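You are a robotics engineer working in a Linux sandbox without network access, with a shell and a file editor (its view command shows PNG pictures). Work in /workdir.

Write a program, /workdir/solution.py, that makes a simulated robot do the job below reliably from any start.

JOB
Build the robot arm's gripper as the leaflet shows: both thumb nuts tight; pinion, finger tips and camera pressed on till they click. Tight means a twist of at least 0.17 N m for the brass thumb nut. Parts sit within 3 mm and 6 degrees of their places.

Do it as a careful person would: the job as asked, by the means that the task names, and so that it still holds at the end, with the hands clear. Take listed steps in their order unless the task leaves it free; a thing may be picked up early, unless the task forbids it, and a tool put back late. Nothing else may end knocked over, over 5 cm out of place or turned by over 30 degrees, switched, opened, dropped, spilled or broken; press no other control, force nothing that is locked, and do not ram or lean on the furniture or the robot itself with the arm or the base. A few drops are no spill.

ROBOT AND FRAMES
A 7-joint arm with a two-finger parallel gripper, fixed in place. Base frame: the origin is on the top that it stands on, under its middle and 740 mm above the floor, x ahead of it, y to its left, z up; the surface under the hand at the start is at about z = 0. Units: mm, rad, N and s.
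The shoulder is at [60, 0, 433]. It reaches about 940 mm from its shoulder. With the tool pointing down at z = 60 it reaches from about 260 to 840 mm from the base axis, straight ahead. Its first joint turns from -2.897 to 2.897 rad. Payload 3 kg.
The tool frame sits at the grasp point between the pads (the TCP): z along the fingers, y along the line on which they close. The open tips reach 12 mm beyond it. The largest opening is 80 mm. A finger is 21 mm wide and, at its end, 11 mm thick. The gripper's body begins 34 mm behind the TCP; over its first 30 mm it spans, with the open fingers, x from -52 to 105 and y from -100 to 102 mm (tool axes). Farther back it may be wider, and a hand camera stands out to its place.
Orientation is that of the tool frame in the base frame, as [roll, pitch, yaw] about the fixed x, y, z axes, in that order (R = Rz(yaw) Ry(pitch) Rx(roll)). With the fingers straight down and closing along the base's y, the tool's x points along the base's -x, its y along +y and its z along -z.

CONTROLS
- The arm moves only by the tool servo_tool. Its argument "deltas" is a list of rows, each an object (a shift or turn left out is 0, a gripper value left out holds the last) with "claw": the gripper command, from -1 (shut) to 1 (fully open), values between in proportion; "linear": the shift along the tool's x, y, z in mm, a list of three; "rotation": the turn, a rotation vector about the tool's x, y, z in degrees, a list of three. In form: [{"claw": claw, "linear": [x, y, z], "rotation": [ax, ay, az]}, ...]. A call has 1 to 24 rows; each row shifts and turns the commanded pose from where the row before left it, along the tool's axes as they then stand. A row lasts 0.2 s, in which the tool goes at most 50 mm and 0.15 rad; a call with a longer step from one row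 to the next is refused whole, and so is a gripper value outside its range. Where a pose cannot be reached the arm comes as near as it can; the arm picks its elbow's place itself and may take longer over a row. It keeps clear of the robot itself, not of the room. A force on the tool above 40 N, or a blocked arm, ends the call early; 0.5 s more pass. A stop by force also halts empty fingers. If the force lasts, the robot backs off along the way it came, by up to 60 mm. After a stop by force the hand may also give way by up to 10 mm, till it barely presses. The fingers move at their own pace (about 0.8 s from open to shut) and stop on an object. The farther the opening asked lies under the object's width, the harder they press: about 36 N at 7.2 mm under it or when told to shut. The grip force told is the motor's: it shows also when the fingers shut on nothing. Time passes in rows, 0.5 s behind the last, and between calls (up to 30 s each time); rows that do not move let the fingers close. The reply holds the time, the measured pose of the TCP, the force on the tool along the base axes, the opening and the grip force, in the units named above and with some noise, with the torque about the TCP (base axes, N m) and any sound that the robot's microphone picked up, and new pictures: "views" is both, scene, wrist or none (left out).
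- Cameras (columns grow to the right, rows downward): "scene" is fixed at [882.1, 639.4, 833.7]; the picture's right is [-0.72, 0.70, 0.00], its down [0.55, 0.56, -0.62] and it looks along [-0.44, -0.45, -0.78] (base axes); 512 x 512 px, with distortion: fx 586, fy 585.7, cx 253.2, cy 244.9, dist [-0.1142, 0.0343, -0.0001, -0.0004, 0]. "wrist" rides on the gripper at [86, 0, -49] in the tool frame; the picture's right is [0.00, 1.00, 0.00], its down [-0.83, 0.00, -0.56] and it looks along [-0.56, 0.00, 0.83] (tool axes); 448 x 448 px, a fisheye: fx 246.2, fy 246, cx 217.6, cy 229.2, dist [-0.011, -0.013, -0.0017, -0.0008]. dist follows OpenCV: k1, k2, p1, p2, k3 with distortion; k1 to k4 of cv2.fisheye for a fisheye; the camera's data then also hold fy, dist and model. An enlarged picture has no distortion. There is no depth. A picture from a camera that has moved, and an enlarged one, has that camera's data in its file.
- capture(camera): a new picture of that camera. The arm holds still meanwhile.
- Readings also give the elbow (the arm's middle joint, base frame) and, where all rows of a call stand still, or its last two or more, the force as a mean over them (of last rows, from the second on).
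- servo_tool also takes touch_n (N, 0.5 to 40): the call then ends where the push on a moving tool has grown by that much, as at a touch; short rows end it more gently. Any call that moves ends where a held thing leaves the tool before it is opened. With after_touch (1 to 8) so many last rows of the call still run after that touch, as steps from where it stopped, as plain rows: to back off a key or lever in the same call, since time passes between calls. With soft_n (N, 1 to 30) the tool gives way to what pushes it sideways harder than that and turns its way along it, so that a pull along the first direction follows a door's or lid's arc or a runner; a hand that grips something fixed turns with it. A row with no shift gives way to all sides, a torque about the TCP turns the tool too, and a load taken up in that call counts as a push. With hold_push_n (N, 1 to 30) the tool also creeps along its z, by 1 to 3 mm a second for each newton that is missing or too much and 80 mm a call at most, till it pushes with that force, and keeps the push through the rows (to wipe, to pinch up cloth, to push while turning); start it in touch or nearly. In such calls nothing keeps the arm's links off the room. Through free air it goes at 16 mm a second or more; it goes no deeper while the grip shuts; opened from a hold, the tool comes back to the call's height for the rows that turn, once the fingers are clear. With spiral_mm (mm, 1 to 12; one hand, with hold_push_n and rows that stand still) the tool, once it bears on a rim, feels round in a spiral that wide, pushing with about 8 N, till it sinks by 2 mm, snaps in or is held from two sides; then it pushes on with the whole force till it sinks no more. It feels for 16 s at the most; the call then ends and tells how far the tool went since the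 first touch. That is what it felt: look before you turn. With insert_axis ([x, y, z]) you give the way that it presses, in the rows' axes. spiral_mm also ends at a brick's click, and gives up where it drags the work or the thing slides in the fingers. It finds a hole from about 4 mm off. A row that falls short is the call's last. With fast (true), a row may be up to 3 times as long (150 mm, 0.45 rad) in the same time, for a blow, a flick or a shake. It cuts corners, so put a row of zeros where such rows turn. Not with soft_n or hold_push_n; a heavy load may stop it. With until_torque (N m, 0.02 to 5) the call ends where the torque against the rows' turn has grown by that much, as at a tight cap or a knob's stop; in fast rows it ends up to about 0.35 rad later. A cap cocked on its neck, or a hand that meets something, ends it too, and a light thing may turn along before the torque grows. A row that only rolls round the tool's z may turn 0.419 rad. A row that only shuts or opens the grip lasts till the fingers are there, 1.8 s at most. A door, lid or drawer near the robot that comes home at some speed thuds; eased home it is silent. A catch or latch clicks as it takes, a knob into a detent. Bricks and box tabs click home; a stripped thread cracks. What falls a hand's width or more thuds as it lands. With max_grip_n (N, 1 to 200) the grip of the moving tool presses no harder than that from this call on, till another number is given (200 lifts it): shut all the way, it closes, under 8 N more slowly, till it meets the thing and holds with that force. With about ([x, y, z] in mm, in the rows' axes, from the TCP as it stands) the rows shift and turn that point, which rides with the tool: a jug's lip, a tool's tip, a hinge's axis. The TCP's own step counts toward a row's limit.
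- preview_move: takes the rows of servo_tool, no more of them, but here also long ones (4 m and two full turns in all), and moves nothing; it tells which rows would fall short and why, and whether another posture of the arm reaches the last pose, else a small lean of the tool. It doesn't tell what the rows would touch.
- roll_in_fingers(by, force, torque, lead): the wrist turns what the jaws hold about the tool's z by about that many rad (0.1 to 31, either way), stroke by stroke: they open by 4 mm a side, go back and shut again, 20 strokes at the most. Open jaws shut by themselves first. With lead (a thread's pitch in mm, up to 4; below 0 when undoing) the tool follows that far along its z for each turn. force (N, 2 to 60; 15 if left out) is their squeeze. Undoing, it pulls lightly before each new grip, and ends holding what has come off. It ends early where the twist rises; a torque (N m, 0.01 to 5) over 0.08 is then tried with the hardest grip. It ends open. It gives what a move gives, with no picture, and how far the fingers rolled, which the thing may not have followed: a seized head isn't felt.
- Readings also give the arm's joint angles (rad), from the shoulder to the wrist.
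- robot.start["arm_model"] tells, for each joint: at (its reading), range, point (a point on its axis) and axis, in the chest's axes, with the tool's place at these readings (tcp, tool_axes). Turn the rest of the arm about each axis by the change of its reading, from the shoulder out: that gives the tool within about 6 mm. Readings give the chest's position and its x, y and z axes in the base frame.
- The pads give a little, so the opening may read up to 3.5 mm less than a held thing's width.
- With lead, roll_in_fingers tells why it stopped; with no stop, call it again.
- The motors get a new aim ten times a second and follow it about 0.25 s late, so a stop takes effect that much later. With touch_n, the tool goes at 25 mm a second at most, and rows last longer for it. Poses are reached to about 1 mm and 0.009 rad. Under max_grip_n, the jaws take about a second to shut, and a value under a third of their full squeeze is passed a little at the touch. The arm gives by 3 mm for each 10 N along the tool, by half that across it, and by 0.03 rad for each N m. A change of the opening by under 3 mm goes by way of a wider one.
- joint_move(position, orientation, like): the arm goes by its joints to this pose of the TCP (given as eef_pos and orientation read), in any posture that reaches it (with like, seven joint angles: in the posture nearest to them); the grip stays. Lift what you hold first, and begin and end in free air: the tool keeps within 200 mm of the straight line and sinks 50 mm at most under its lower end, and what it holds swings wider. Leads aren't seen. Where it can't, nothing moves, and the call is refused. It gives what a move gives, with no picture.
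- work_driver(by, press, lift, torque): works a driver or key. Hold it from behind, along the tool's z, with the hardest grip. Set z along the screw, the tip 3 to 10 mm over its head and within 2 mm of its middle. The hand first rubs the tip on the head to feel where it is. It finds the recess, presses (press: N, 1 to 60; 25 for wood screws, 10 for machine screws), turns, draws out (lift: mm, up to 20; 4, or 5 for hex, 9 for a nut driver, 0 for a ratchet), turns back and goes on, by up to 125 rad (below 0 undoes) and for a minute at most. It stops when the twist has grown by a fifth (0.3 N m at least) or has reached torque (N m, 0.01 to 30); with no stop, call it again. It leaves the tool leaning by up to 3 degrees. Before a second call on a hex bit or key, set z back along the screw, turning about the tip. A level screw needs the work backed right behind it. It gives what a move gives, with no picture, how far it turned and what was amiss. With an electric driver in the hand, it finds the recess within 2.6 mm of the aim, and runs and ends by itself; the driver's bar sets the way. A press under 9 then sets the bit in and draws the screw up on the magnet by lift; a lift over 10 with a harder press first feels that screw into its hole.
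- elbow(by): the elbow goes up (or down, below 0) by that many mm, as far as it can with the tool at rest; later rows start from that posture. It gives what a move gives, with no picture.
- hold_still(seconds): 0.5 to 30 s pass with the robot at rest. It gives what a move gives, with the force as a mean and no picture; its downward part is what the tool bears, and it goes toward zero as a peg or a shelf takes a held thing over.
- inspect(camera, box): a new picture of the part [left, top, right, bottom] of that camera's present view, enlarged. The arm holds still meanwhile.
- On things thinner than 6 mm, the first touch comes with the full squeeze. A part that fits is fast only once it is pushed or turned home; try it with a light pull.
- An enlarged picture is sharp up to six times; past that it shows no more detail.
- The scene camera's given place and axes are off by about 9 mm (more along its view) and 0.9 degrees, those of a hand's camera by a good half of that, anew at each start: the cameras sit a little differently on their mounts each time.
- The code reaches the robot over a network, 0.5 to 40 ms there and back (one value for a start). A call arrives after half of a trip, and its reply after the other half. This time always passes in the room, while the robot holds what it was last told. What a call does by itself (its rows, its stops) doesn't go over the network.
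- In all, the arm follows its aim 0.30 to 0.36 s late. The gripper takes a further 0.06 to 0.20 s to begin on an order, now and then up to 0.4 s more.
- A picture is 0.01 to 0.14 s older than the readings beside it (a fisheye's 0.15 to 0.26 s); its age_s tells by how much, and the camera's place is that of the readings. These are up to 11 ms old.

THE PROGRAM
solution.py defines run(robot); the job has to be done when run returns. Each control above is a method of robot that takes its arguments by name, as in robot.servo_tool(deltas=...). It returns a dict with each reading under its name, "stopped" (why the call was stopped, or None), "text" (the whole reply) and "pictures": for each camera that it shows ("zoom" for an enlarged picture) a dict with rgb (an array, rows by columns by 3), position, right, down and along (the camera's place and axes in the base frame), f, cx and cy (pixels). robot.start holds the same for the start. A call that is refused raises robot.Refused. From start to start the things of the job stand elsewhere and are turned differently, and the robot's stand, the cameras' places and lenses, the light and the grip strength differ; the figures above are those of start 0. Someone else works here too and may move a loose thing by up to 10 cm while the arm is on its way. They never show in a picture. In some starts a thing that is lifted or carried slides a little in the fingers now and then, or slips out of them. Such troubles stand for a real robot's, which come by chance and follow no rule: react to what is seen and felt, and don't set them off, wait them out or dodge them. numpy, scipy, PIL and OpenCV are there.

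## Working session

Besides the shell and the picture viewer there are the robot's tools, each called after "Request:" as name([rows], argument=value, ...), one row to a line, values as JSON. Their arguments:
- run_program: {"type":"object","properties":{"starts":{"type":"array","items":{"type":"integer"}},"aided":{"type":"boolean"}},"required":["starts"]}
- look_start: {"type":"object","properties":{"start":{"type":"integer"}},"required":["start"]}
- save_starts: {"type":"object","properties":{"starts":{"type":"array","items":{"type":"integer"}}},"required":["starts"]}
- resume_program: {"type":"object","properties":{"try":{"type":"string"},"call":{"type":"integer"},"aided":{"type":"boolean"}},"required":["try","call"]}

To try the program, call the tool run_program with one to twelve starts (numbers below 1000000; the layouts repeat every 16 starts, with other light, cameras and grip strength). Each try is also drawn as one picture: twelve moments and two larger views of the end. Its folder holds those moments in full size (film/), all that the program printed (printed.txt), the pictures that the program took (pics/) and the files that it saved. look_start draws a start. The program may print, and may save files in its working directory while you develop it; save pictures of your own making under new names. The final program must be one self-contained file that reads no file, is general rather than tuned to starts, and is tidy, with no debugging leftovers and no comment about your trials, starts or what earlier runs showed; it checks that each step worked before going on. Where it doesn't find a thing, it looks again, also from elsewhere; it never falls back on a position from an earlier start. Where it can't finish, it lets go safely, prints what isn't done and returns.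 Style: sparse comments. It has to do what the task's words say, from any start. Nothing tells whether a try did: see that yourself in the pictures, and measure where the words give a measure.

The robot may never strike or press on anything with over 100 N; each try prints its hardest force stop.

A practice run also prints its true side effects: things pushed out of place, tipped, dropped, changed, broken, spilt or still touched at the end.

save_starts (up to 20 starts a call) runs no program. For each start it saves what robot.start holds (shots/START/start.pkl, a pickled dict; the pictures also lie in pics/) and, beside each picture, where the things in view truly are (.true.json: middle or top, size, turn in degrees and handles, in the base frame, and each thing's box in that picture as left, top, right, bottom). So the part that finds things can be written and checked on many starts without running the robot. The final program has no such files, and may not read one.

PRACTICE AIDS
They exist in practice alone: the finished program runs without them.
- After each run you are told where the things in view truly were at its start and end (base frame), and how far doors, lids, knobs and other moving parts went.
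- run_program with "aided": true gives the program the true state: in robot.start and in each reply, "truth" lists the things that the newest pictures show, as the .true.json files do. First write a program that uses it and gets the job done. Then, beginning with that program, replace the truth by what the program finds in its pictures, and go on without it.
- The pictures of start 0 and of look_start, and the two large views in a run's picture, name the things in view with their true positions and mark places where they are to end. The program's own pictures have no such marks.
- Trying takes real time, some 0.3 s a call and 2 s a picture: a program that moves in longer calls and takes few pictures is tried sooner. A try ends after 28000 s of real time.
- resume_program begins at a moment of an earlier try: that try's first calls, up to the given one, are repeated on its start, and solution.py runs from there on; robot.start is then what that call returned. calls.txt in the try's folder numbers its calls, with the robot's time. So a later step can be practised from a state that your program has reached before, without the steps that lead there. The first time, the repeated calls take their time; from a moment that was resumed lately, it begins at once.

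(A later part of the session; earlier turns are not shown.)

```bash
cd /workdir && cat dev/plan.py dev/models.py
```

```text
# ---------------------------------------------------------------- choosing a grip

class Grip:
    """A way to hold a part: the hand's pose on it as it comes in, and once the fingers have turned it square."""

    def __init__(self, kind, pose, square):
        self.kind, self.pose, self.square = kind, pose, square

    @cached_property
    def width(self):
        return self.breadth(self.square)

    @cached_property
    def span(self):
        return self.breadth(self.pose)

    @cached_property
    def depth(self):
        """How far the fingers reach down the part's sides."""
        x, y, z = apply(inverse(self.pose), SURFACES[self.kind]).T
        return 12 - z[(np.abs(x) < 25) & (np.abs(y) < 25)].min(initial=12)

    def breadth(self, pose):
        x, y, z = apply(inverse(pose), SURFACES[self.kind]).T
        return 2 * np.abs(y[(np.abs(x) < 11) & (z < 12.5) & (np.abs(y) < 32)]).max(initial=0)


def upright_grip(kind, x, y, floor, yaw, lean=0.0, off=0.0, skew=0.0):
    """A grip over (x, y) of a standing part, with the finger ends at height `floor`.

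    The hand may lean about its closing line, stand off along the pads, and come in askew.
    """
    hand = frame((off, 0, floor + 5 * np.cos(lean) + 10.5 * abs(np.sin(lean))), down(0) @ turn((0, lean, 0)))
    return Grip(kind, *[backed(flat(x, y, 0, a) @ hand, 7) for a in (yaw + skew, yaw)])


def round_about(x, y, floor, count=4, first=0.0):
    return [(x, y, floor, first + k * 2 * np.pi / count) for k in range(count)]


HOLDS = {
    'servo': round_about(-18, 0, 30.5, 2),
    'pinion': round_about(0, 0, 2.2, 16, np.pi / 16),
    'jaw': round_about(0, 0, 26.5),
    'bridge': round_about(0, 0, 7),
    'nut': round_about(0, 0, 3, 24),
    'tip': round_about(0, 0, 7) + round_about(0, 0, 14),
    'camera': round_about(0, 0, 10) + round_about(0, 0, 14.5),
}
# Holds that do for moving a part aside, each list with its handicap.
SPARE_HOLDS = {
    'servo': [(0, round_about(-10, 0, 22, 2) + round_about(-10, 0, 30.5, 2))],
    'pinion': [(0, HOLDS['pinion']), (0.3, round_about(0, 0, 7, 16, np.pi / 16))],
    'jaw': [(0, HOLDS['jaw']), (0.2, round_about(-35, 22.5, 10, 2)), (0.5, round_about(-62, 22.5, 12, 2))],
    'bridge': [(0, HOLDS['bridge']), *[(handicap, round_about(0, side * y, 0.8, 2, np.pi / 2))
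                                       for handicap, y in ((0.8, 32), (1.0, 42), (1.3, 48), (1.5, 52)) for side in (1, -1)]],
    'nut': [(0, round_about(0, 0, 4, 12)), (0.15, round_about(0, 0, 8, 12))],
    'tip': [(0, round_about(0, 0, 7)), (0.1, round_about(0, 0, 14))],
    'camera': [(0, round_about(0, 0, 8)), (0.1, round_about(0, 0, 14))],
}
GRIPS = {kind: [upright_grip(kind, *hold) for hold in holds] for kind, holds in HOLDS.items()}


def room_to_grip(part, grip, points):
    """The opening to come in with, and the room that it leaves."""
    T = part.pose @ grip.pose
    if in_reach(T) and clearance(T, HAND_BODY, points, 2) > 1.2 and grip.width > 0 and in_reach(backed(T, grip.depth + 20)):
        for gap in (14, 8):
            blocks = hand_blocks(grip.span + gap)
            room = clearance(T, blocks, points, 8)
            if room > (3 if gap > 8 else 1.2) and clearance(T, blocks, part.points, 2) > 1:
                return grip.span + gap, room - (gap < 14)
    return 0, 0


def fitting_grips(points, part, seat, wrist=0.0):
    """Grips with room where the part lies and at its seat, best first: (grip, opening, seat as turned)."""
    seats = [seat @ flat(0, 0, 0, k * 2 * np.pi / SYMMETRY[part.kind]) for k in range(SYMMETRY[part.kind])]
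    options, at_seat = [], {}
    for grip in GRIPS[part.kind]:
        opening, space = room_to_grip(part, grip, points)
        for turned in seats if space > 0 else ():
            T, P = part.pose @ grip.pose, turned @ grip.pose
            key = (*np.round(P[:3, 0], 2), round(P[2, 3]), round(grip.width))
            if key not in at_seat:
                at_seat[key] = clearance(P, hand_blocks(grip.width + 6), points, 6) if in_reach(P) else 0
            if at_seat[key] > 1:
                effort = abs(wrist_turn(T) - wrist) + abs(wrist_turn(P) - wrist_turn(T))
                options.append((0.3 * effort + 0.3 * grip.pose[2, 3] - space - at_seat[key], len(options), grip, opening, turned))
    return [option[2:] for option in sorted(options)]


def shifting_grips(points, part, worst=np.inf):
    """Grips that do for moving the part elsewhere, the least awkward first: (grip, opening)."""
    skews = (0,) if part.kind in ('nut', 'pinion') else (0, -0.15, 0.15, -0.3, 0.3, -0.5, 0.5, -0.7, 0.7)
    ways = [(handicap + 0.8 * abs(lean) + 0.06 * abs(off) + 2.5 * abs(skew), hold, lean, off, skew)
            for handicap, holds in SPARE_HOLDS[part.kind] for hold in holds
            for off, skew in (product((0, -4, 4, -7, 7), skews) if hold[2] > 1 else product([0], skews[:3]))
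            for lean in (0, -0.1, 0.1, -0.2, 0.2, -0.35, 0.35, -0.5, 0.5, 0.65, 0.76, 0.83, 0.88)]
    options = []
    for awkward, hold, lean, off, skew in sorted(ways, key=lambda way: way[0]):
        while options and options[0][0] + 0.1 < awkward:
            yield heappop(options)[2:]
        if awkward > worst:
            break
        grip = upright_grip(part.kind, *hold, lean, off, skew)
        grip.note = (hold[:3], lean, off, skew)
        opening, space = room_to_grip(part, grip, points)
        if space > 0:
            strain = max(abs(np.linalg.norm(wrist_of(part.pose @ grip.pose) - SHOULDER) - 472) - 218, 0)
            heappush(options, (awkward + 0.02 * strain + 3 / (space + 0.5) - 0.35, id(grip), grip, opening))
    yield from (option[2:] for option in sorted(options))


def pinches(kind, axes):
    """Where a hand with these axes gets a fair hold on the part: (its pose there, the pads' contact, width)."""
    local = SURFACES[kind] @ axes
    low, high = local.min(0), local.max(0)
    for x, z in product(np.arange(low[0] - 4, high[0] + 4, 2.5), np.arange(low[2] - 8, high[2] - 5, 2)):
        across, along = np.abs(local[:, 0] - x), local[:, 2] - z
        between, pads = local[(across < 12.5) & (along < 13.5)], local[(across < 10) & (along < 11.5) & (along > -8)]
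        if len(pads) > 8 and between[:, 2].min() - z > -25:
            left, right = between[:, 1].min(), between[:, 1].max()
            sides = [pads[np.abs(pads[:, 1] - y) < 1][:, ::2] for y in (left, right)]
            contact = min(map(len, sides))
            if contact > 3 and right - left < 56 and np.linalg.norm(sides[0].mean(0) - sides[1].mean(0)) < 5:
                yield frame(axes @ (x, (left + right) / 2, z), axes), contact, right - left


def righting_grips(points, part):
    """Grips that turn a toppled part toward upright, best first: (grip, opening, how it is then put down).

    A part that would only fall back on its side is carried as it lies, to a better place.
    """
    up, shape, steady = part.pose[2, :3], SURFACES[part.kind], 0.35 if part.kind == 'servo' else 0.5
    lines, skews = np.eye(3), (0, -0.4, 0.4, -0.7, 0.7) if part.radius < 25 else (0, -0.25, 0.25)
    if part.kind in ('nut', 'pinion') and abs(up[2]) < 0.98:
        lines = np.array([unit(np.cross(UP, up)), UP])
    elif part.kind in ('nut', 'pinion'):
        lines, skews = np.c_[circle(0, 0, 1, 16)[:8], np.zeros(8)], (0,)
    leans = np.arange(-0.55, 0.91, 0.05)
    hands = down(0) @ turn(np.outer(leans, (0, 1, 0)))
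    corners = corners_of(hand_blocks(50))
    lowest = (hands[:, 2] @ corners.T).min(1)
    ways = []
    for line in (line for line in (*lines, *-lines) if abs(line @ up) < 0.6):
        ahead = unit(np.cross(up, line))
        approaches = [(1.5 * abs(skew), turn(skew * up)) for skew in skews]
        if abs(line @ up) > 0.05:
            approaches.append((abs(line @ up), turn(-ahead * np.arcsin(line @ up))))
        for lean in leans[1::2]:
            axes = np.c_[ahead, line, np.cross(ahead, line)] @ turn((0, lean, 0))
            tilts = np.arccos(np.clip(hands[:, 2] @ axes[2], -1, 1))
            if part.on_side:
                tilts = np.where(tilts < steady, tilts, 0.7 + np.abs(tilts - np.pi / 2))
            for square, contact, width in pinches(part.kind, axes):
                depths = (hands[:, 2] @ apply(inverse(square), shape).T).min(1)
                costs = np.where(lowest > depths + 1.5, np.maximum(tilts, 0.1) + 0.1 * np.abs(leans), np.inf)
                k = np.argmin(costs)
                cost = costs[k] + 0.1 * abs(lean) + 2 / contact + 0.002 * np.linalg.norm(square[:3, 3] - shape.mean(0))
                lie = frame((0, 0, -depths[k]), hands[k]) @ inverse(square)
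                for extra, askew in approaches if cost < 4 else ():
                    pose = frame(square[:3, 3], askew @ axes)
                    if apply(part.pose @ pose, corners_of(hand_blocks(width + 14)))[:, 2].min() > 1.5:
                        ways.append((cost + extra, len(ways), Grip(part.kind, pose, square), lie))
    chosen = []
    for cost, _, grip, lie in sorted(ways):
        if all(np.linalg.norm(rotation_between(grip.pose, other.pose)) > 0.15 for other, _, _ in chosen):
            opening, space = room_to_grip(part, grip, points)
            if space > 0:
                grip.note = (round(cost, 2), 'lean', np.linalg.norm(lean_of(part.pose @ grip.pose)).round(2), 'left', np.arccos(min(lie[2, 2], 1)).round(2))
                chosen.append((grip, opening, flat(0, 0, 0, yaw_of(part.pose @ grip.pose)) @ lie))
                yield chosen[-1]


def can_tip(part, points):
    """Whether the hand can come leaning far over toward the top of a part that lies on its side."""
    yaw = np.arctan2(part.pose[1, 2], part.pose[0, 2])
    hands = (frame((*part.middle[:2], 16), down(yaw + half) @ turn((0, lean, 0))) for half, lean in ((np.pi, 0.85), (0, -0.5)))
    return all(in_reach(T) and in_reach(backed(T, 50)) and abs(wrist_turn(T) - 0.785) < 2.2
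               and clearance(T, hand_blocks(60), points) > 2.5 for T in hands)


def free_places(room, part, grip, seat, lie=None):
    """Poses on bare table where the part can be put down from this grip: as in lie, or else ready to be fitted."""
    points, ready = room.points(without=part), lie is None
    lie = flat(0, 0, 0, yaw_of(part.pose)) if ready else lie
    lie = shifted(lie, Thing(part.kind, lie).middle * (-1, -1, 0))
    bare = cv2.distanceTransform(room.bare.astype(np.uint8), cv2.DIST_L2, 5) * CELL
    places = GROUND[::5, ::5][bare[::5, ::5] > 35]
    out = np.linalg.norm(places[:, :2] - SHOULDER[:2], axis=1)
    aside = np.linalg.norm(places[:, :2] - room.housing.pose[:2, 3], axis=1)
    places = places[(np.abs(out - 480) < 180) & (aside > 150) if ready else (np.abs(out - 470) < 290) & (aside > 120)]
    others = cKDTree(points[:, :2])
    effort = (np.linalg.norm(places - part.middle, axis=1) + 0.5 * np.linalg.norm(places - seat[:3, 3], axis=1)
              - 3 * np.minimum(others.query(places[:, :2])[0], 60 + part.radius))
    start, blocks = wrist_turn(part.pose @ grip.square), hand_blocks(grip.width + 14)
    for place in places[np.argsort(effort)][:150 if ready else 400]:
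        for spin in sorted(np.arange(-7, 7) * np.pi / 7, key=abs):
            there = Thing(part.kind, flat(*place, spin) @ lie)
            foot = there.points[::10, :2]
            T = there.pose @ grip.square
            if (sample(bare, foot[None] / CELL + len(bare) / 2).min() > 25 and others.query(foot)[0].min() > 25
                    and in_reach(T) and in_reach(backed(T, 80)) and in_reach(raised(T, 100)) and abs(wrist_turn(T) - start) < 3.5
                    and all(clearance(shifted(T, z * UP), blocks, points) > (2.5 if ready or z else 1) for z in (0, 25, 60))
                    and (fitting_grips(points, there, seat) if ready else not there.on_side or can_tip(there, points))):
                yield there.pose
                break


# ---------------------------------------------------------------- the kit
# Each part has its origin on its underside. The housing's is on the table, under the servo's
# shaft, with the camera's peg at +x, +y.

POCKET_FLOOR, DECK, RIM, POST_TOP, STUD_TOP = 7.0, 34.8, 40.5, 59.5, 74.6
STUDS = (46.0, -46.0)
PEG = (50.0, 48.0)
JAW_POST = 38.0


def jaw_solids():
    teeth = [prism([(x - 2.1, 18.8), (x + 2.1, 18.8), (x + 0.5, 14.1), (x - 0.5, 14.1), (x, 21)], 0, 24)
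             for x in -72.7 + 2 * np.pi * np.arange(12)]
    return [box(-76, 5, 18.8, 30.9, 0, 24), box(-5, 5, -8, 20, 14.5, 24), box(-5, 5, -8, 8, 14.5, 43.8),
            box(-2.9, 2.9, -5, 5, 42, 56.8, 0.5), *teeth]


def pinion_solids():
    tooth = np.array([(12.5, -1.7), (12.5, 1.7), (16, 1.35), (16, -1.35), (17.9, 0.5), (17.9, -0.5)])
    return [rod(0, 0, 13.5, 1, 11.2), *[prism(tooth @ turn((0, 0, k * np.pi / 8))[:2, :2], 1, 11.2) for k in range(16)]]


SOLIDS = {
    'housing': [box(-83.8, 83.8, -58, 58, 0, 6), prism(rounded(66, 57, 6.5), 6, DECK),
                *[rod(0, y, 7.4, DECK, POST_TOP) for y in STUDS], *[rod(0, y, 2.9, POST_TOP, STUD_TOP, 0.5) for y in STUDS],
                *[box(*sides, DECK, RIM) for sides in ((-66, 66, 31.4, 34.9), (-66, 66, -34.9, -31.4), (62, 66, -34.9, 34.9),
                                                       (-66, -62, -34.9, 34.9), (20, 62, -13.7, 13.7), (-62, -40, -13.7, 13.7))]],
    'peg': [box(PEG[0] - 4, PEG[0] + 4, PEG[1] - 4, PEG[1] + 4, DECK, 46.4, 0.4)],
    'servo': [box(-30, 10, -10, 10, 0, 37.2, 0.5), box(-37, 17, -9.8, 9.8, 27.8, 29.8, 0.3),
              rod(0, 0, 6.3, 36, 39.6), rod(0, 0, 3, 39.1, 46.2, 0.5)],
    'pinion': pinion_solids(),
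    'jaw': jaw_solids(),
    'bridge': [prism(rounded(18.5, 56.5, 8.5), 0, 4, 0.5), box(-8, 8, -14, 14, 0, 16, 1)],
    'nut': [rod(0, 0, 12.15, 4.5, 14), rod(0, 0, 7, 0, 5)],
    'tip': [box(-7.5, 7.5, -10, 10, 0, 23.2, 1.8)],
    'camera': [box(-9, 9, -9, 9, 0, 22.3, 1.6), rod(0, 0, 6.5, 21, 27.8, 0.5)],
    'leaflet': [Solid([(x, y, z) for x in (-210, 210) for y, z in ((0, 0), (0, 297), (-172, 87.4))])],
    'wall': [box(-900, 900, -262, -260, 0, 600)],
    'stand': [box(-230, 147, -135, 215, 70, 100), rod(0, 0, 109, 0, 70), rod(-185, 165, 38, 100, 600)],
}
LEAFLET_LEAN = frame(axes=turn((0.47, 0, 0)))
POCKET = box(-30.5, 10.5, -10.5, 10.5, DECK, DECK)

# Outlines that show as edges, each with the ink that is higher inside it.
FEATURES = {
    'housing': [(SOLIDS['housing'], 'white'), (SOLIDS['peg'], 'dark'), ([POCKET], 'dark'),
                ([box(20.1, 62, -13.7, 13.7, 40.2, 40.2)], 'light'), ([box(-62, -40.1, -13.7, 13.7, 40.2, 40.2)], 'light'),
                ([box(-62, 62, -31.4, 31.4, RIM, RIM)], 'dark')],
    'servo': [(SOLIDS['servo'][:3], 'dark'), (SOLIDS['servo'][3:], 'warm')],
    'pinion': [(SOLIDS['pinion'], 'warm')],
    'jaw': [(SOLIDS['jaw'], 'blue')],
    'bridge': [(SOLIDS['bridge'], 'black')],
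    'nut': [(SOLIDS['nut'], 'warm')],
    'tip': [(SOLIDS['tip'], 'warm')],
    'camera': [(SOLIDS['camera'][:1], 'green'), (SOLIDS['camera'][1:], 'black')],
}
# The mouths of through holes, underneath and on top.
HOLES = {'bridge': [[rod(0, y, 3.5, z, z) for y in STUDS] for z in (0, 4)], 'nut': [[rod(0, 0, 3.65, z, z)] for z in (0, 14)]}
SOCKETS = {'tip': (2.9, 5, 0), 'pinion': (3, 3, 1)}
SHAFT = surface([rod(0, 0, 5, 40, 46)], 1)
COUNT = {'bridge': 1, 'servo': 1, 'pinion': 1, 'jaw': 2, 'nut': 2, 'tip': 2, 'camera': 1}
SYMMETRY = {'housing': 2, 'servo': 1, 'pinion': 16, 'jaw': 1, 'bridge': 2, 'nut': 24, 'tip': 2, 'camera': 4}
SURFACES = {kind: surface(solids, {'leaflet': 12, 'wall': 35, 'stand': 8}.get(kind, 3)) for kind, solids in SOLIDS.items()}
SURFACES['bridge'] = surface([box(-18.5, 18.5, -56.5, 56.5, 0, 4), SOLIDS['bridge'][1]], 3)


class Thing:
    def __init__(self, kind, pose, score=1.0):
        self.kind, self.pose, self.score = kind, pose, score
        self.grade = 0.0

    def overlaps(self, other):
        large = {self.kind, other.kind} <= {'servo', 'bridge'} or self.kind == other.kind == 'jaw'
        return np.linalg.norm((self.middle - other.middle)[:2]) < (30 if large else 12)

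    def coincides(self, other):
        return self.upright and np.linalg.norm((self.pose - other.pose)[:3, 3]) < 3.5

    @property
    def middle(self):
        return apply(self.pose, np.mean(bounds(SOLIDS[self.kind]), 0))

    @property
    def upright(self):
        return self.pose[2, 2] > np.cos(0.12)

    @property
    def on_side(self):
        return abs(self.pose[2, 2]) < 0.3

    @property
    def radius(self):
        return np.linalg.norm(np.ptp(SURFACES[self.kind], axis=0)) / 2

    @property
    def flipped(self):
        """The other way of lying that has the same outline."""
        centre, spin = np.mean(bounds(SOLIDS[self.kind]), 0), turn((0, 0, np.pi) if self.kind == 'servo' else (np.pi, 0, 0))
        return Thing(self.kind, self.pose @ frame(centre - spin @ centre, spin), self.score)

    @property
    def points(self):
        return apply(self.pose, SURFACES[self.kind])

    @property
    def blocks(self):
        return [(solid, self.pose) for solid in SOLIDS[self.kind][:8 if self.kind == 'housing' else 4]]
```

```bash
cd /workdir && cat dev/arm.py; cat dev/exp_faults.py dev/exp_topple.py dev/rep.py
```

```text
# ---------------------------------------------------------------- the arm's shape and reach

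SHOULDER = np.array([60.0, 0.0, 433.0])
GIVE = 0.3  # mm per N along the tool
MAST_BEARING = 1.86  # beyond it the forearm meets the mast


def down(yaw):
    c, s = np.cos(yaw), np.sin(yaw)
    return np.array([[c, s, 0], [s, -c, 0], [0, 0, -1.0]])


def backed(T, by):
    return shifted(T, -by * T[:3, 2])


def raised(T, height):
    return shifted(T, UP * max(height - T[2, 3], 0))


def lean_of(T):
    axis = np.cross(-UP, T[:3, 2])
    return unit(axis) * np.arctan2(np.linalg.norm(axis), -T[2, 2])


def bearing(place):
    return np.arctan2(place[1] - SHOULDER[1], place[0] - SHOULDER[0])


def wrist_turn(T):
    """How far the hand is turned on the arm, counted so that its blind sector is never crossed."""
    return wrap(yaw_of(turn(-lean_of(T)) @ T[:3, :3]) - np.pi - bearing(T[:3, 3]) - 0.785) + 0.785


def wrist_of(T):
    flange = T[:3, 3] - 207 * T[:3, 2]
    inward = np.cross(T[:3, 2], np.cross(SHOULDER - flange, T[:3, 2]))
    return flange + 88 * unit(inward)


def in_reach(T):
    wrist = wrist_of(T)
    span = np.linalg.norm(wrist - SHOULDER)
    if not (228 < span < 708 and -1.9 < wrist_turn(T) < 3.45 and bearing(wrist) < MAST_BEARING):
        return False
    slope = np.arccos((wrist - SHOULDER)[2] / span) + np.arccos((span ** 2 + 392.8 ** 2 - 326.6 ** 2) / (2 * span * 392.8)) + 0.212
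    inward, _, along = T[:3, 2] @ turn((0, 0, bearing(wrist))) @ turn((0, slope, 0))
    return inward > 0 or along > np.cos(0.5)


# The hand in the tool frame, as blocks (x0, x1, y0, y1, front) that reach back for good.
HAND_BODY = np.array([(-35, 35, -104, 104, -28), (-55, 0, -24, 24, -42.5), (-45, 0, -60, 60, -40), (-46, 0, -78, 78, -45),
                      (-52, 0, -72, 72, -52), (79, 103, -15, 15, -46), (0, 103, -15, 15, -57), (-55, 55, -45, 45, -95)])


def hand_blocks(opening):
    h = opening / 2
    fingers = [(-10.5, 10.5, *sorted((side * h, side * (h + thick))), front)
               for side in (-1, 1) for thick, front in ((11.5, 12), (23, -3.5), (28, -19.5))]
    return np.vstack([fingers, HAND_BODY])


def corners_of(blocks):
    return np.array([(x, y, front) for x0, x1, y0, y1, front in blocks for x in (x0, x1) for y in (y0, y1)])


def hand_solids(opening):
    """What shows of the hand in its own camera."""
    h = opening / 2
    fingers = [Solid([(x, side * y, z) for x in (-10.5, 10.5) for y, z in section])
               for side in (-1, 1) for section in (((h, 12), (h + 11.5, 12), (h, -9), (h + 12, -9)),
                                                   ((h + 7, -3), (h + 13, -3), (h + 12, -34), (h + 27, -34), (h + 27, -20)))]
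    return [*fingers, box(-32, 32, -102, 102, -100, -33)]


def line_between(A, B, step):
    """Poses on the straight way from A to B, one to a row."""
    shift, spin = (B - A)[:3, 3], rotation_between(A, B)
    rows = int(max(np.linalg.norm(shift) / step, np.linalg.norm(spin) / 0.13)) + 1
    return [frame(A[:3, 3] + u * shift, turn(u * spin) @ A[:3, :3]) for u in np.arange(1, rows + 1) / rows]


def lines_through(corners, step):
    return [T for A, B in zip(corners, corners[1:]) if not np.allclose(A, B) for T in line_between(A, B, step)]


def rows_through(start, poses):
    steps = [inverse(A) @ B for A, B in zip([start, *poses], poses)]
    return [{'linear': D[:3, 3].tolist(), 'rotation': Rotation.from_matrix(D[:3, :3]).as_rotvec(degrees=True).tolist()}
            for D in steps]


class Chain:
    """The arm's joints."""

    def __init__(self, start):
        model = start['arm_model']
        chest = frame(start['chest position'], np.array(start['chest axes']).T)
        self.zero, self.limits = np.array(model['at']), np.array(model['range']).T
        self.points, self.axes = apply(chest, model['point']), np.array(model['axis']) @ chest[:3, :3].T
        self.tool = chest @ frame(model['tcp'], np.array(model['tool_axes']).T)

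    def forward(self, angles):
        T, axes, points = np.eye(4), [], []
        for point, axis, R in zip(self.points, self.axes, turn(self.axes * (angles - self.zero)[:, None])):
            axes.append(T[:3, :3] @ axis)
            points.append(apply(T, point))
            T = T @ frame(point - R @ point, R)
        return T @ self.tool, np.array(axes), np.array(points)

    def posture(self, T):
        """Joint angles for the pose, with the elbow up and the forearm untwisted; None if out of reach."""
        angles = np.array([bearing(wrist_of(T)), 0.4, 0, 2.2, 0, 0.5, -wrist_turn(T)])
        freedom = np.diag([1, 1, 0.3, 1, 0.3, 1, 1])
        for _ in range(60):
            now, axes, points = self.forward(angles)
            miss = np.r_[(T - now)[:3, 3] / 300, rotation_between(now, T)]
            if np.linalg.norm(miss) < 1e-3:
                return angles
            J = np.vstack([np.cross(axes, now[:3, 3] - points).T / 300, axes.T])
            step = freedom @ J.T @ np.linalg.solve(J @ freedom @ J.T + 0.002 * np.eye(6), miss)
            angles = np.clip(angles + step / max(np.abs(step).max() / 0.3, 1), self.limits[0] + 0.04, self.limits[1] - 0.04)
        return None


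# ---------------------------------------------------------------- driving the arm

class Arm:
    def __init__(self, robot):
        self.robot = robot
        self.chain = Chain(robot.start)
        self.clicked = False
        self.note(robot.start)
        self.aim = self.pose.copy()
        self.lens = View(robot.start['pictures']['wrist'])
        self.mount = inverse(self.pose) @ self.lens.pose
        self.at_rest = True

    def note(self, reply):
        self.reply = reply
        self.pose = frame(reply['eef_pos'], Rotation.from_euler('xyz', reply['orientation']).as_matrix())
        self.angles = np.array(reply['joint angles'])
        self.width = reply['grip_width']
        self.force = np.array(reply.get('mean force', reply['contact_force']))
        self.twist = reply['moment'][2]
        for sound in re.findall(r'\b(snap|click|pop)\b', ' '.join(re.findall(r'heard:.*', reply['text']))):
            self.clicked = sound != 'pop'
        self.bumped = 'passed its limit' in (reply.get('stopped') or '')

    def follow(self, poses, **options):
        """Runs through the poses; False if the call was cut short or fell short."""
        rows = rows_through(self.aim, poses)
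        self.at_rest = False
        for first in range(0, len(rows), 24):
            self.note(self.robot.servo_tool(deltas=rows[first:first + 24], **options))
            text, miss = self.reply['text'], np.linalg.norm((poses[:first + 24][-1] - self.pose)[:3, 3])
            if self.reply['stopped'] or 'commanded pose' in text or miss > (2.5 if 'out of reach' in text else 15):
                self.aim = self.pose.copy()
                return False
        self.aim = poses[-1]
        return True

    def move(self, T, step=45.0, rest=0, **options):
        done = self.follow(line_between(self.aim, T, step) + [T] * rest, **options)
        self.at_rest = done and rest > 1
        return done

    def along(self, corners):
        """Goes in straight lines through the corners."""
        poses = lines_through(corners, 30)
        return not poses or self.follow(poses)

    def swing(self, T, angles):
        """Goes to T by the joints; False if that is refused or cut short."""
        try:
            self.note(self.robot.joint_move(position=T[:3, 3].tolist(), like=angles.tolist(),
                                            orientation=Rotation.from_matrix(T[:3, :3]).as_euler('xyz').tolist()))
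        except self.robot.Refused:
            return False
        self.at_rest = False
        self.aim = self.pose.copy() if self.reply['stopped'] else T
        return not self.reply['stopped']

    def spin(self, to, place):
        """Turns the last joint alone to that angle, ending with the TCP at place."""
        angles = np.r_[self.angles[:6], to]
        return self.swing(frame(place, down(yaw_of(self.pose) + self.angles[6] - to)), angles)

    def press(self, force, rows=6, **options):
        self.follow([self.aim] * rows, hold_push_n=force, **options)
        self.aim = backed(self.pose, -GIVE * abs(self.force[2]))

    def ease_off(self):
        """Takes the push off what the hand bears on, without pulling at it."""
        self.follow([self.aim] * 2)
        self.move(shifted(self.aim, GIVE * (self.force[2] - 1) * UP))
        self.aim[2, 3] = self.pose[2, 3]

    def settle(self, T, within=0.4):
        """Goes to T and takes out what the arm misses it by."""
        self.move(T, 20, rest=2)
        for _ in range(3):
            miss, askew = (T - self.pose)[:3, 3], rotation_between(self.pose, T)
            if np.hypot(*miss[:2]) < within and np.linalg.norm(askew) < 0.012:
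                break
            self.move(frame(self.aim[:3, 3] + 0.7 * miss, turn(0.6 * askew) @ self.aim[:3, :3]), rest=2)

    def grip(self, opening, force=200):
        self.note(self.robot.servo_tool(deltas=[{'claw': float(np.clip(opening / 40 - 1, -1, 1))}], max_grip_n=force))

    def pixel_of(self, points, T):
        self.lens.pose = T @ self.mount
        return self.lens.project(points)

    def look(self, point, half):
        """An enlarged picture that spans `half` mm to each side of the point."""
        if not self.at_rest:
            self.note(self.robot.hold_still(seconds=0.5))
            self.at_rest = True
        centre = self.pixel_of(point, self.pose)[0]
        reach = max(np.arctan2(half, np.linalg.norm(point - self.lens.pose[:3, 3])) * self.lens.focal[0], 30)
        if reach > 125:
            view = View(self.robot.capture(camera='wrist')['pictures']['wrist'])
        else:
            centre = np.clip(centre, reach, len(self.lens.rgb) - reach)
            box = [int(v) for v in (*(centre - reach), *(centre + reach))]
            view = View(self.robot.inspect(camera='wrist', box=box)['pictures']['zoom'])
        view.tool, view.pose = self.pose.copy(), self.pose @ self.mount
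        view.hand = [(solid, view.tool) for solid in hand_solids(self.width)]
        return view


# ---------------------------------------------------------------- what stands about

class Room:
    def __init__(self):
        self.housing = None
        self.fixed = [Thing('stand', np.eye(4))]
        self.fitted = []
        self.loose = []
        self.bare = np.zeros(GROUND.shape[:2], bool)

    def things(self, without=None):
        return [thing for thing in self.fixed + self.fitted + self.loose if thing is not without]

    def points(self, without=None):
        return np.concatenate([thing.points for thing in self.things(without)])

    def forget(self, part):
        self.loose = [other for other in self.loose if other is not part]

    def blocks(self):
        return [block for thing in self.fixed + self.fitted if thing.kind != 'wall' for block in thing.blocks]

    def holds(self, part):
        """Whether the part lies within the work space round the housing."""
        wall = self.fixed[-1]
        return np.linalg.norm(part.middle - self.housing.middle) < 560 and apply(inverse(wall.pose), part.middle)[1] > -150


def clearance(T, blocks, points, most=15.0):
    """How far the hand at T, and the forearm, stay from the points and, but for the finger ends, from the table."""
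    least = min(most, apply(T, corners_of(blocks[blocks[:, 4] < 12]))[:, 2].min())
    local = (points - T[:3, 3]) @ T[:3, :3]
    local = local[(np.abs(local[:, 0] - 20) < 90 + most) & (np.abs(local[:, 1]) < 104 + most) & (local[:, 2] < blocks[:, 4].max() + most)]
    for x0, x1, y0, y1, front in blocks:
        x, y, z = local[local[:, 2] < front + least].T
        if len(x):
            gaps = np.maximum([np.abs(x - (x0 + x1) / 2) - (x1 - x0) / 2, np.abs(y - (y0 + y1) / 2) - (y1 - y0) / 2, z - front], 0)
            least = min(least, np.sqrt((gaps ** 2).sum(0).min()))
    wrist = wrist_of(T)
    high = points[points[:, 2] > wrist[2] - 90]
    for joint, radius in ((wrist, 72), (0.8 * wrist + 0.2 * SHOULDER, 72), (T[:3, 3] - 207 * T[:3, 2], 60)):
        least = min(least, np.linalg.norm(high - joint, axis=1).min(initial=np.inf) - radius)
    return least


def way_up(T, height, room_at, toward):
    """The corners of a clear way from T to that height, giving way toward a pose where it must; T alone if there is none."""
    least = min(10.0, room_at(T) - 1.5)
    outward, across, _ = turn((0, 0, bearing(T[:3, 3]))).T
    moves = [*[(12 * way, np.eye(3)) for way in (UP, -T[:3, 2], outward, -outward, across, -across)],
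             *[(0, turn(way)) for way in (0.08 * across, -0.08 * across, 0.15 * UP, -0.15 * UP)]]
    queue, visited = [(0, (), [T])], set()
    while queue and len(visited) < 1000:
        _, taken, poses = heappop(queue)
        P = poses[-1]
        cell = (*np.round((P - T)[:3, 3] / 8), *np.round(rotation_between(T, P) * 15))
        if cell not in visited and (not taken or in_reach(P) and room_at(P) > least):
            if P[2, 3] >= height:
                return [pose for pose, before, after in zip(poses, (-1, *taken), (*taken, -2)) if before != after]
            for k, (shift, spin) in enumerate(moves):
                Q = frame(P[:3, 3] + shift, spin @ P[:3, :3])
                left = (height - Q[2, 3]) / 4 + np.linalg.norm((toward - Q)[:2, 3]) / 7
                heappush(queue, (len(taken) + left, (*taken, k), [*poses, Q]))
        visited.add(cell)
    return [T]


# fault injection: jaw put in 3 mm off, jaws pushed off before a tip, parts let fall beside the housing
_install, _fit, _carry = Builder.install, Builder.fit, Builder.carry
DONE = set()
def install(self, step, seat):
    rng = np.random.default_rng(int(abs(self.arm.force[0]) * 1000 + self.arm.reply['time'] * 10))
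    if step.name in ('pinion', 'thumb nut 2', 'finger tip 2', 'camera') and step.name not in DONE:
        DONE.add(step.name)
        for _ in range(30):
            a = rng.uniform(0, 6.28)
            xy = np.array([np.cos(a), np.sin(a)]); xy = xy / np.abs(xy / (84, 58)).max() * 1.0 + xy * rng.uniform(25, 50)
            yaw = yaw_of(self.arm.pose)
            T = frame(apply(self.room.housing.pose, (*xy, 95)), down(yaw) @ turn((0, 0.75, 0)))
            if in_reach(T) and self.travel(T):
                break
        self.arm.grip(60); self.arm.grip(0)
        say('INJECT drop', xy.round())
        self.check_hold()
    return _install(self, step, seat)
Builder.install = install
_insert = Builder.insert
def insert(self, step, seat):
    if step.name == 'jaw 1' and 'j' not in DONE:
        DONE.add('j'); seat = seat @ flat(-2.9, 0, 0, 0); say('INJECT jaw off')
    return _insert(self, step, seat)
Builder.insert = insert
def fit(self, step):
    global JAW_POST
    if step.name == 'finger tip 1':
        JAW_POST += 5.5; say('INJECT push', self.centre_jaw(1)); JAW_POST -= 5.5
    return _fit(self, step)
Builder.fit = fit

X, Y = np.eye(3)[:2]
PLAN = [('tip', [X]), ('camera', [X]), ('pinion', [X]), ('nut', [X]), ('servo', [Y]), ('jaw', [Y]), ('bridge', [X])]
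def build(self):
    self.find_housing()
    self.survey()
    seat = self.seat_of(STEPS[0])
    for kind, tops in PLAN:
        say('== topple', kind, self.arm.reply['time'])
        try:
            for top in tops:
                part = self.locate(kind)
                for grip, opening, lie in islice(righting_grips(self.room.points(without=part), part, top), 5):
                    say('topple', grip.note)
                    if next(free_places(self.room, part, grip, seat, lie), None) is not None and self.pick(part, grip, opening):
                        self.put_aside(seat, lie)
                        break
                else:
                    say('no toppling grip')
        except (Astray, GiveUp) as e:
            say('!!', e)
        say('== right', kind, self.arm.reply['time'])
        for k in range(6):
            try:
                if self.held: self.put_aside(seat)
                part = self.locate(kind)
                if part.upright: break
                self.shift(part, seat)
            except Astray as e:
                say('!!', e)
            except GiveUp as e:
                say('!!', e); break
Builder.build = build
import sys,glob,re
for d in sorted(glob.glob(f'runs/{sys.argv[1]}_*')):
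    L=open(d+'/say.txt').read().split('\n')
    ev=[]
    for l in L:
        if l.startswith('tight'): ev.append('T'+l.split()[1])
        elif l.startswith('DROPPED'): ev.append('DROP')
        elif l.startswith(('CENTRED','HANGS')): ev.append(l.split()[0])
        elif l.startswith('INJECT'): ev.append('#'+l.split()[1])
        elif l.startswith('missed'): ev.append('MISS')
        elif l.startswith('SPIRAL'): ev.append('sp')
        elif l.startswith('brisk'): ev.append('b')
        elif l.endswith('SLID'): ev.append('slid')
        elif l.startswith('examined'):
            m=re.search(r'up \[(.*?)\]',l); ev.append('ex:'+l.split()[1][:3]+(f'({float(m[1].split()[2]):.1f})' if m else '-'))
        elif l.startswith('!!') and 'slipped' not in l and 'is built' not in l: ev.append('<'+l[3:60]+'>')
        elif l.startswith('FINAL'):
            v=re.findall(r'(\w+) ([\d.]+)/(\d+)/(\d+)',l); w=max(v,key=lambda x:float(x[1])); ev.append(f'| n{len(v)} worst {w[0]} {w[1]}mm yaw{max(int(x[2]) for x in v)} tilt{max(int(x[3]) for x in v)}')
    print(d.split('start')[1],*ev)
```

```bash
cd /workdir && cat dev/geo.py
```

```text
import re
from contextlib import suppress
from functools import cached_property
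from heapq import heappop, heappush
from itertools import chain, islice, product

import cv2
import numpy as np
from scipy import ndimage
from scipy.spatial import ConvexHull, cKDTree
from scipy.spatial.transform import Rotation


# ---------------------------------------------------------------- frames

UP = np.array([0.0, 0.0, 1.0])


def unit(vector):
    return vector / max(np.linalg.norm(vector), 1e-9)


def turn(vector):
    return Rotation.from_rotvec(np.asarray(vector, float)).as_matrix()


def frame(place=(0, 0, 0), axes=None):
    T = np.eye(4)
    T[:3, 3] = place
    if axes is not None:
        T[:3, :3] = axes
    return T


def flat(x, y, z, yaw):
    return frame((x, y, z), turn((0, 0, yaw)))


def apply(T, points):
    return np.asarray(points, float) @ T[:3, :3].T + T[:3, 3]


def inverse(T):
    return frame(-T[:3, :3].T @ T[:3, 3], T[:3, :3].T)


def shifted(T, by):
    return frame(T[:3, 3] + by, T[:3, :3])


def yaw_of(T):
    return np.arctan2(T[1, 0], T[0, 0])


def wrap(angle, period=2 * np.pi):
    return (angle + period / 2) % period - period / 2


def rotation_between(A, B):
    """The rotation vector, in base axes, that takes A's axes to B's."""
    return Rotation.from_matrix(B[:3, :3] @ A[:3, :3].T).as_rotvec()


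# ---------------------------------------------------------------- solids

class Solid:
    """A convex body: the hull of its corners, grown by a radius."""

    def __init__(self, corners, radius=0.0):
        self.corners = np.asarray(corners, float)
        self.radius = radius


def prism(outline, z0, z1, radius=0.0):
    return Solid([(x, y, z) for z in {z0 + radius, z1 - radius} for x, y in outline], radius)


def box(x0, x1, y0, y1, z0, z1, radius=0.0):
    r = radius
    return prism([(x, y) for x in (x0 + r, x1 - r) for y in (y0 + r, y1 - r)], z0, z1, r)


def circle(x, y, r, n=36):
    a = np.arange(n) * 2 * np.pi / n
    return np.c_[x + r * np.cos(a), y + r * np.sin(a)]


def rod(x, y, r, z0, z1, radius=0.0):
    return prism(circle(x, y, r - radius), z0, z1, radius)


def rounded(hx, hy, r):
    ring = circle(0, 0, r, 24) @ turn((0, 0, np.pi / 24))[:2, :2] / np.cos(np.pi / 24)
    return ring + np.sign(ring) * (hx - r, hy - r)


def surface(solids, spacing):
    """Points all over the faces of the solids."""
    points = []
    for solid in solids:
        hull = ConvexHull(solid.corners)
        for corners, plane in zip(solid.corners[hull.simplices], hull.equations):
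            n = int(np.linalg.norm(corners - corners[[1, 2, 0]], axis=1).max() / spacing) + 1
            shares = np.array([(i, j, n - i - j) for i in range(n + 1) for j in range(n + 1 - i)]) / n
            points.append(shares @ corners + plane[:3] * solid.radius)
    points = np.concatenate(points)
    points = points[np.argsort(-np.abs(points).sum(1))]
    return points[np.unique(np.round(points / spacing), axis=0, return_index=True)[1]]


def bounds(solids):
    return (np.min([s.corners.min(0) - s.radius for s in solids], 0),
            np.max([s.corners.max(0) + s.radius for s in solids], 0))


def distance_to_block(origin, rays, solid, T, margin=0.0):
    """How far the rays go before they meet the solid's bounding box; inf where they miss it."""
    low, high = bounds([solid])
    start, along = apply(inverse(T), origin), rays @ T[:3, :3] + 1e-9
    a, b = (low - margin - start) / along, (high + margin - start) / along
    enter, leave = np.minimum(a, b).max(1), np.maximum(a, b).min(1)
    return np.where((enter < leave) & (leave > 0), enter, np.inf)


def behind(eye, points, blocks):
    """Which of the points the blocks hide from the eye."""
    ways = np.linalg.norm(points - eye, axis=1)
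    hidden = np.zeros(len(points), bool)
    for solid, T in blocks:
        hidden |= distance_to_block(eye, (points - eye) / ways[:, None], solid, T, 0.5) < ways - 3
    return hidden


# ---------------------------------------------------------------- pictures

class View:
    """A picture with its camera, and the solids of the hand where they show in it."""

    def __init__(self, picture):
        self.picture = picture
        self.rgb = np.asarray(picture['rgb'])
        self.focal = np.array([picture['f'], picture.get('fy', picture['f'])])
        self.centre = np.array([picture['cx'], picture['cy']])
        self.model = picture.get('model')
        self.dist = np.asarray(picture.get('dist', ()), float)
        axes = np.array([picture['right'], picture['down'], picture['along']], float)
        u, _, vt = np.linalg.svd(axes)
        self.pose = frame(picture['position'], (u @ vt).T)
        self.inks = {}
        self.hand = []

    def depth(self, points):
        return (points - self.pose[:3, 3]) @ self.pose[:3, 2]

    def project(self, points):
        q = (np.atleast_2d(points) - self.pose[:3, 3]) @ self.pose[:3, :3]
        if self.model == 'fisheye':
            r = np.maximum(np.hypot(q[:, 0], q[:, 1]), 1e-9)
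            t = np.arctan2(r, q[:, 2])
            xy = q[:, :2] * (t * np.polyval([*self.dist[::-1], 1], np.minimum(t * t, 2)) / r)[:, None]
        else:
            xy = q[:, :2] / np.maximum(q[:, 2:], 1e-3)
            if self.model:
                r2 = np.minimum((xy ** 2).sum(1, keepdims=True), 1)
                xy = xy * (1 + self.dist[0] * r2 + self.dist[1] * r2 ** 2)
        return xy * self.focal + self.centre

    def rays(self, pixels):
        seen = (np.atleast_2d(pixels) - self.centre) / self.focal
        if self.model == 'fisheye':
            r = np.maximum(np.linalg.norm(seen, axis=1), 1e-9)
            t = r
            for _ in range(6):
                t = r / np.polyval([*self.dist[::-1], 1], np.minimum(t * t, 2))
            q = np.c_[seen * (np.sin(t) / r)[:, None], np.cos(t)]
        else:
            xy = seen
            for _ in range(6 if self.model else 0):
                r2 = (xy ** 2).sum(1, keepdims=True)
                xy = seen / (1 + self.dist[0] * r2 + self.dist[1] * r2 ** 2)
            q = np.c_[xy, np.ones(len(xy))]
        return q / np.linalg.norm(q, axis=1, keepdims=True) @ self.pose[:3, :3].T

    def on_level(self, pixels, z):
        rays = self.rays(pixels)
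        return self.pose[:3, 3] + rays * ((z - self.pose[2, 3]) / np.minimum(rays[:, 2], -0.02))[:, None]

    def ink(self, name):
        """A one-channel picture in which the named colour is high."""
        if name not in self.inks:
            rgb = cv2.GaussianBlur(self.rgb.astype(np.float32), (0, 0), 0.8)
            r, g, b = np.moveaxis(rgb, 2, 0)
            total = r + g + b + 45
            self.inks[name] = {
                'light': lambda: total / total.mean() / 2,
                'dark': lambda: -total / total.mean() / 2,
                'black': lambda: -1.5 * (2 * g - r - b) / total - total / total.mean() / 2,
                'white': lambda: (r - 0.3 * g) / total.mean() * 2,
                'blue': lambda: (2 * b - r - g) / total,
                'warm': lambda: 2 * (r - b) / total,
                'green': lambda: 3 * (2 * g - r - b) / total - total / total.mean() / 3,
            }[name]()
        return self.inks[name]


def sample(image, pixels):
    pixels = pixels.astype(np.float32)
    return cv2.remap(image, pixels[..., 0], pixels[..., 1], cv2.INTER_LINEAR, borderMode=cv2.BORDER_REPLICATE)


def hull_of(view, solid, T):
    """The solid's outline in the picture: corner numbers, pixels, outward normals, radius in pixels."""
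    corners = apply(T, solid.corners)
    pixels = view.project(corners)
    order = cv2.convexHull(pixels.astype(np.float32), returnPoints=False)[:, 0]
    ring = pixels[order]
    sides = np.roll(ring, -1, 0) - ring
    normals = np.c_[sides[:, 1], -sides[:, 0]] / np.maximum(np.linalg.norm(sides, axis=1, keepdims=True), 1e-9)
    return order, ring, normals, solid.radius * view.focal[0] / max(view.depth(corners.mean(0)), 1)


def within(hull, pixels, margin):
    _, ring, normals, radius = hull
    return (pixels @ normals.T - (ring * normals).sum(1)).max(1) < radius + margin


def outline(view, solids, T, hiding=(), spacing=4.0):
    """Points on the joint outline of the solids: in their frame, normals in the picture, radii."""
    hulls = [hull_of(view, s, T) for s in solids]
    points, normals, radii, owner = [], [], [], []
    for i, (solid, (order, ring, outward, _)) in enumerate(zip(solids, hulls)):
        ends = np.r_[0, np.cumsum(np.linalg.norm(np.roll(ring, -1, 0) - ring, axis=1))]
        at = np.linspace(0, ends[-1], int(np.clip(ends[-1] / spacing, 4, 400)), endpoint=False) + 1e-3
        side = np.clip(np.searchsorted(ends, at) - 1, 0, len(order) - 1)
        share = ((at - ends[side]) / np.maximum(np.diff(ends)[side], 1e-9))[:, None]
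        points.append(solid.corners[order[side]] * (1 - share) + solid.corners[np.roll(order, -1)[side]] * share)
        normals.append(outward[side])
        radii.append(np.full(len(at), solid.radius))
        owner.append(np.full(len(at), i))
    points, normals, radii, owner = map(np.concatenate, (points, normals, radii, owner))
    pixels = edge_pixels(view, apply(T, points), normals, radii)
    keep = ((pixels > 4) & (pixels < np.array(view.rgb.shape[1::-1]) - 5)).all(1)
    for i, hull in enumerate(hulls):
        keep &= (owner == i) | ~within(hull, pixels + 2 * normals, 0.3)
    for solid, place in view.hand:
        keep &= ~within(hull_of(view, solid, place), pixels, 5)
    keep &= ~behind(view.pose[:3, 3], apply(T, points), hiding)
    return points[keep], normals[keep], radii[keep]


def edge_pixels(view, points, normals, radii):
    """Where rounded edges show: a sphere off the lens axis is drawn wider."""
    rays = points - view.pose[:3, 3]
    across = np.c_[-normals[:, 1], normals[:, 0], np.zeros(len(normals))] @ view.pose[:3, :3].T
    out = np.cross(across, rays)
    out /= np.maximum(np.linalg.norm(out, axis=1, keepdims=True), 1e-9)
    return view.project(points + out * radii[:, None])


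def find_edges(view, ink, pixels, normals, reach):
    """The offsets along the normals at which the ink drops most, and the size of the drop."""
    steps = np.arange(-reach - 3, reach + 3.1, 0.5)
    line = pixels[:, None] + normals[:, None] * steps[:, None]
    side = np.c_[-normals[:, 1], normals[:, 0]][:, None]
    level = sum(sample(view.ink(ink), line + k * side) for k in (-1, 0, 1)) / 3
    drop = level[:, :-4] - level[:, 4:]
    at = steps[2:-2]
    best = np.argmax((drop * np.exp(-0.5 * (at / (reach + 1)) ** 2))[:, 2:-2], axis=1) + 2
    rows = np.arange(len(pixels))
    strength = drop[rows, best]
    colour = sum(sample(view.rgb.astype(np.float32), line + k * side) for k in (-1, 0, 1))
    change = np.linalg.norm(colour[:, :-4] - colour[:, 4:], axis=2)
    near = best[:, None] + np.arange(-2, 3)
    best = np.clip(best + np.argmax(change[rows[:, None], near], axis=1) - 2, 1, len(at) - 2)
    a, b, c = (change[rows, best + k] for k in (-1, 0, 1))
    return at[best] + 0.25 * np.clip((a - c) / np.minimum(a - 2 * b + c, -1e-6), -2, 2), strength


def fit_edges(scene, start, spread, reaches=(12, 8, 5, 3, 3)):
    """Fits parameters so that model outlines meet the edges in pictures.

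    scene(x) lists (view, pose, features, hiding), a feature being (solids, ink); spread is
    how far each parameter is expected to lie from its start. Returns the parameters, the
    share of the outline that was matched, and the parameters' standard errors.
    """
    start, spread = np.asarray(start, float), np.asarray(spread, float)
    x = start.copy()
    step = np.minimum(spread * 1e-3, 1e-3)
    for reach in reaches:
        marks = []
        for i, (view, T, features, hiding) in enumerate(scene(x)):
            found = []
            for solids, ink in features:
                points, normals, radii = outline(view, solids, T, hiding)
                if len(points):
                    pixels = edge_pixels(view, apply(T, points), normals, radii)
                    offset, strength = find_edges(view, ink, pixels, normals, reach)
                    bulge = ((pixels - view.project(apply(T, points))) * normals).sum(1)
                    leeway = np.maximum(0.45 * view.focal[0] / np.linalg.norm(apply(T, points) - view.pose[:3, 3], axis=1), 1.5)
                    found.append((points, normals, (pixels * normals).sum(1) + offset - bulge, strength, leeway))
            if found:
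                marks.append((i, *map(np.concatenate, zip(*found))))
        if not marks:
            return x, 0.0, spread

        def misses(x):
            now = scene(x)
            return np.concatenate([(now[i][0].project(apply(now[i][1], p)) * n).sum(1) - at for i, p, n, at, *_ in marks])

        trust = np.clip((np.concatenate([m[4] for m in marks]) - 0.01) / 0.05, 0, 1)
        miss = misses(x)
        J = np.array([(misses(x + d) - miss) / d.sum() for d in np.diag(step)]).T
        move = np.zeros(len(x))
        for scale in np.geomspace(reach, max(reach / 4, 0.7), 8):
            left = miss + J @ move
            weight = trust / (1 + (left / scale) ** 2) ** 2 / 9
            H = J.T @ (J * weight[:, None]) + np.diag(spread ** -2.0)
            move = -np.linalg.solve(H, J.T @ (miss * weight) + (x - start) / spread ** 2)
        x = x + move
    scene(x)
    matched = np.mean((np.abs(miss + J @ move) < np.concatenate([m[5] for m in marks])) & (trust > 0.3))
    return x, matched, np.sqrt(np.diag(np.linalg.inv(H)))
```

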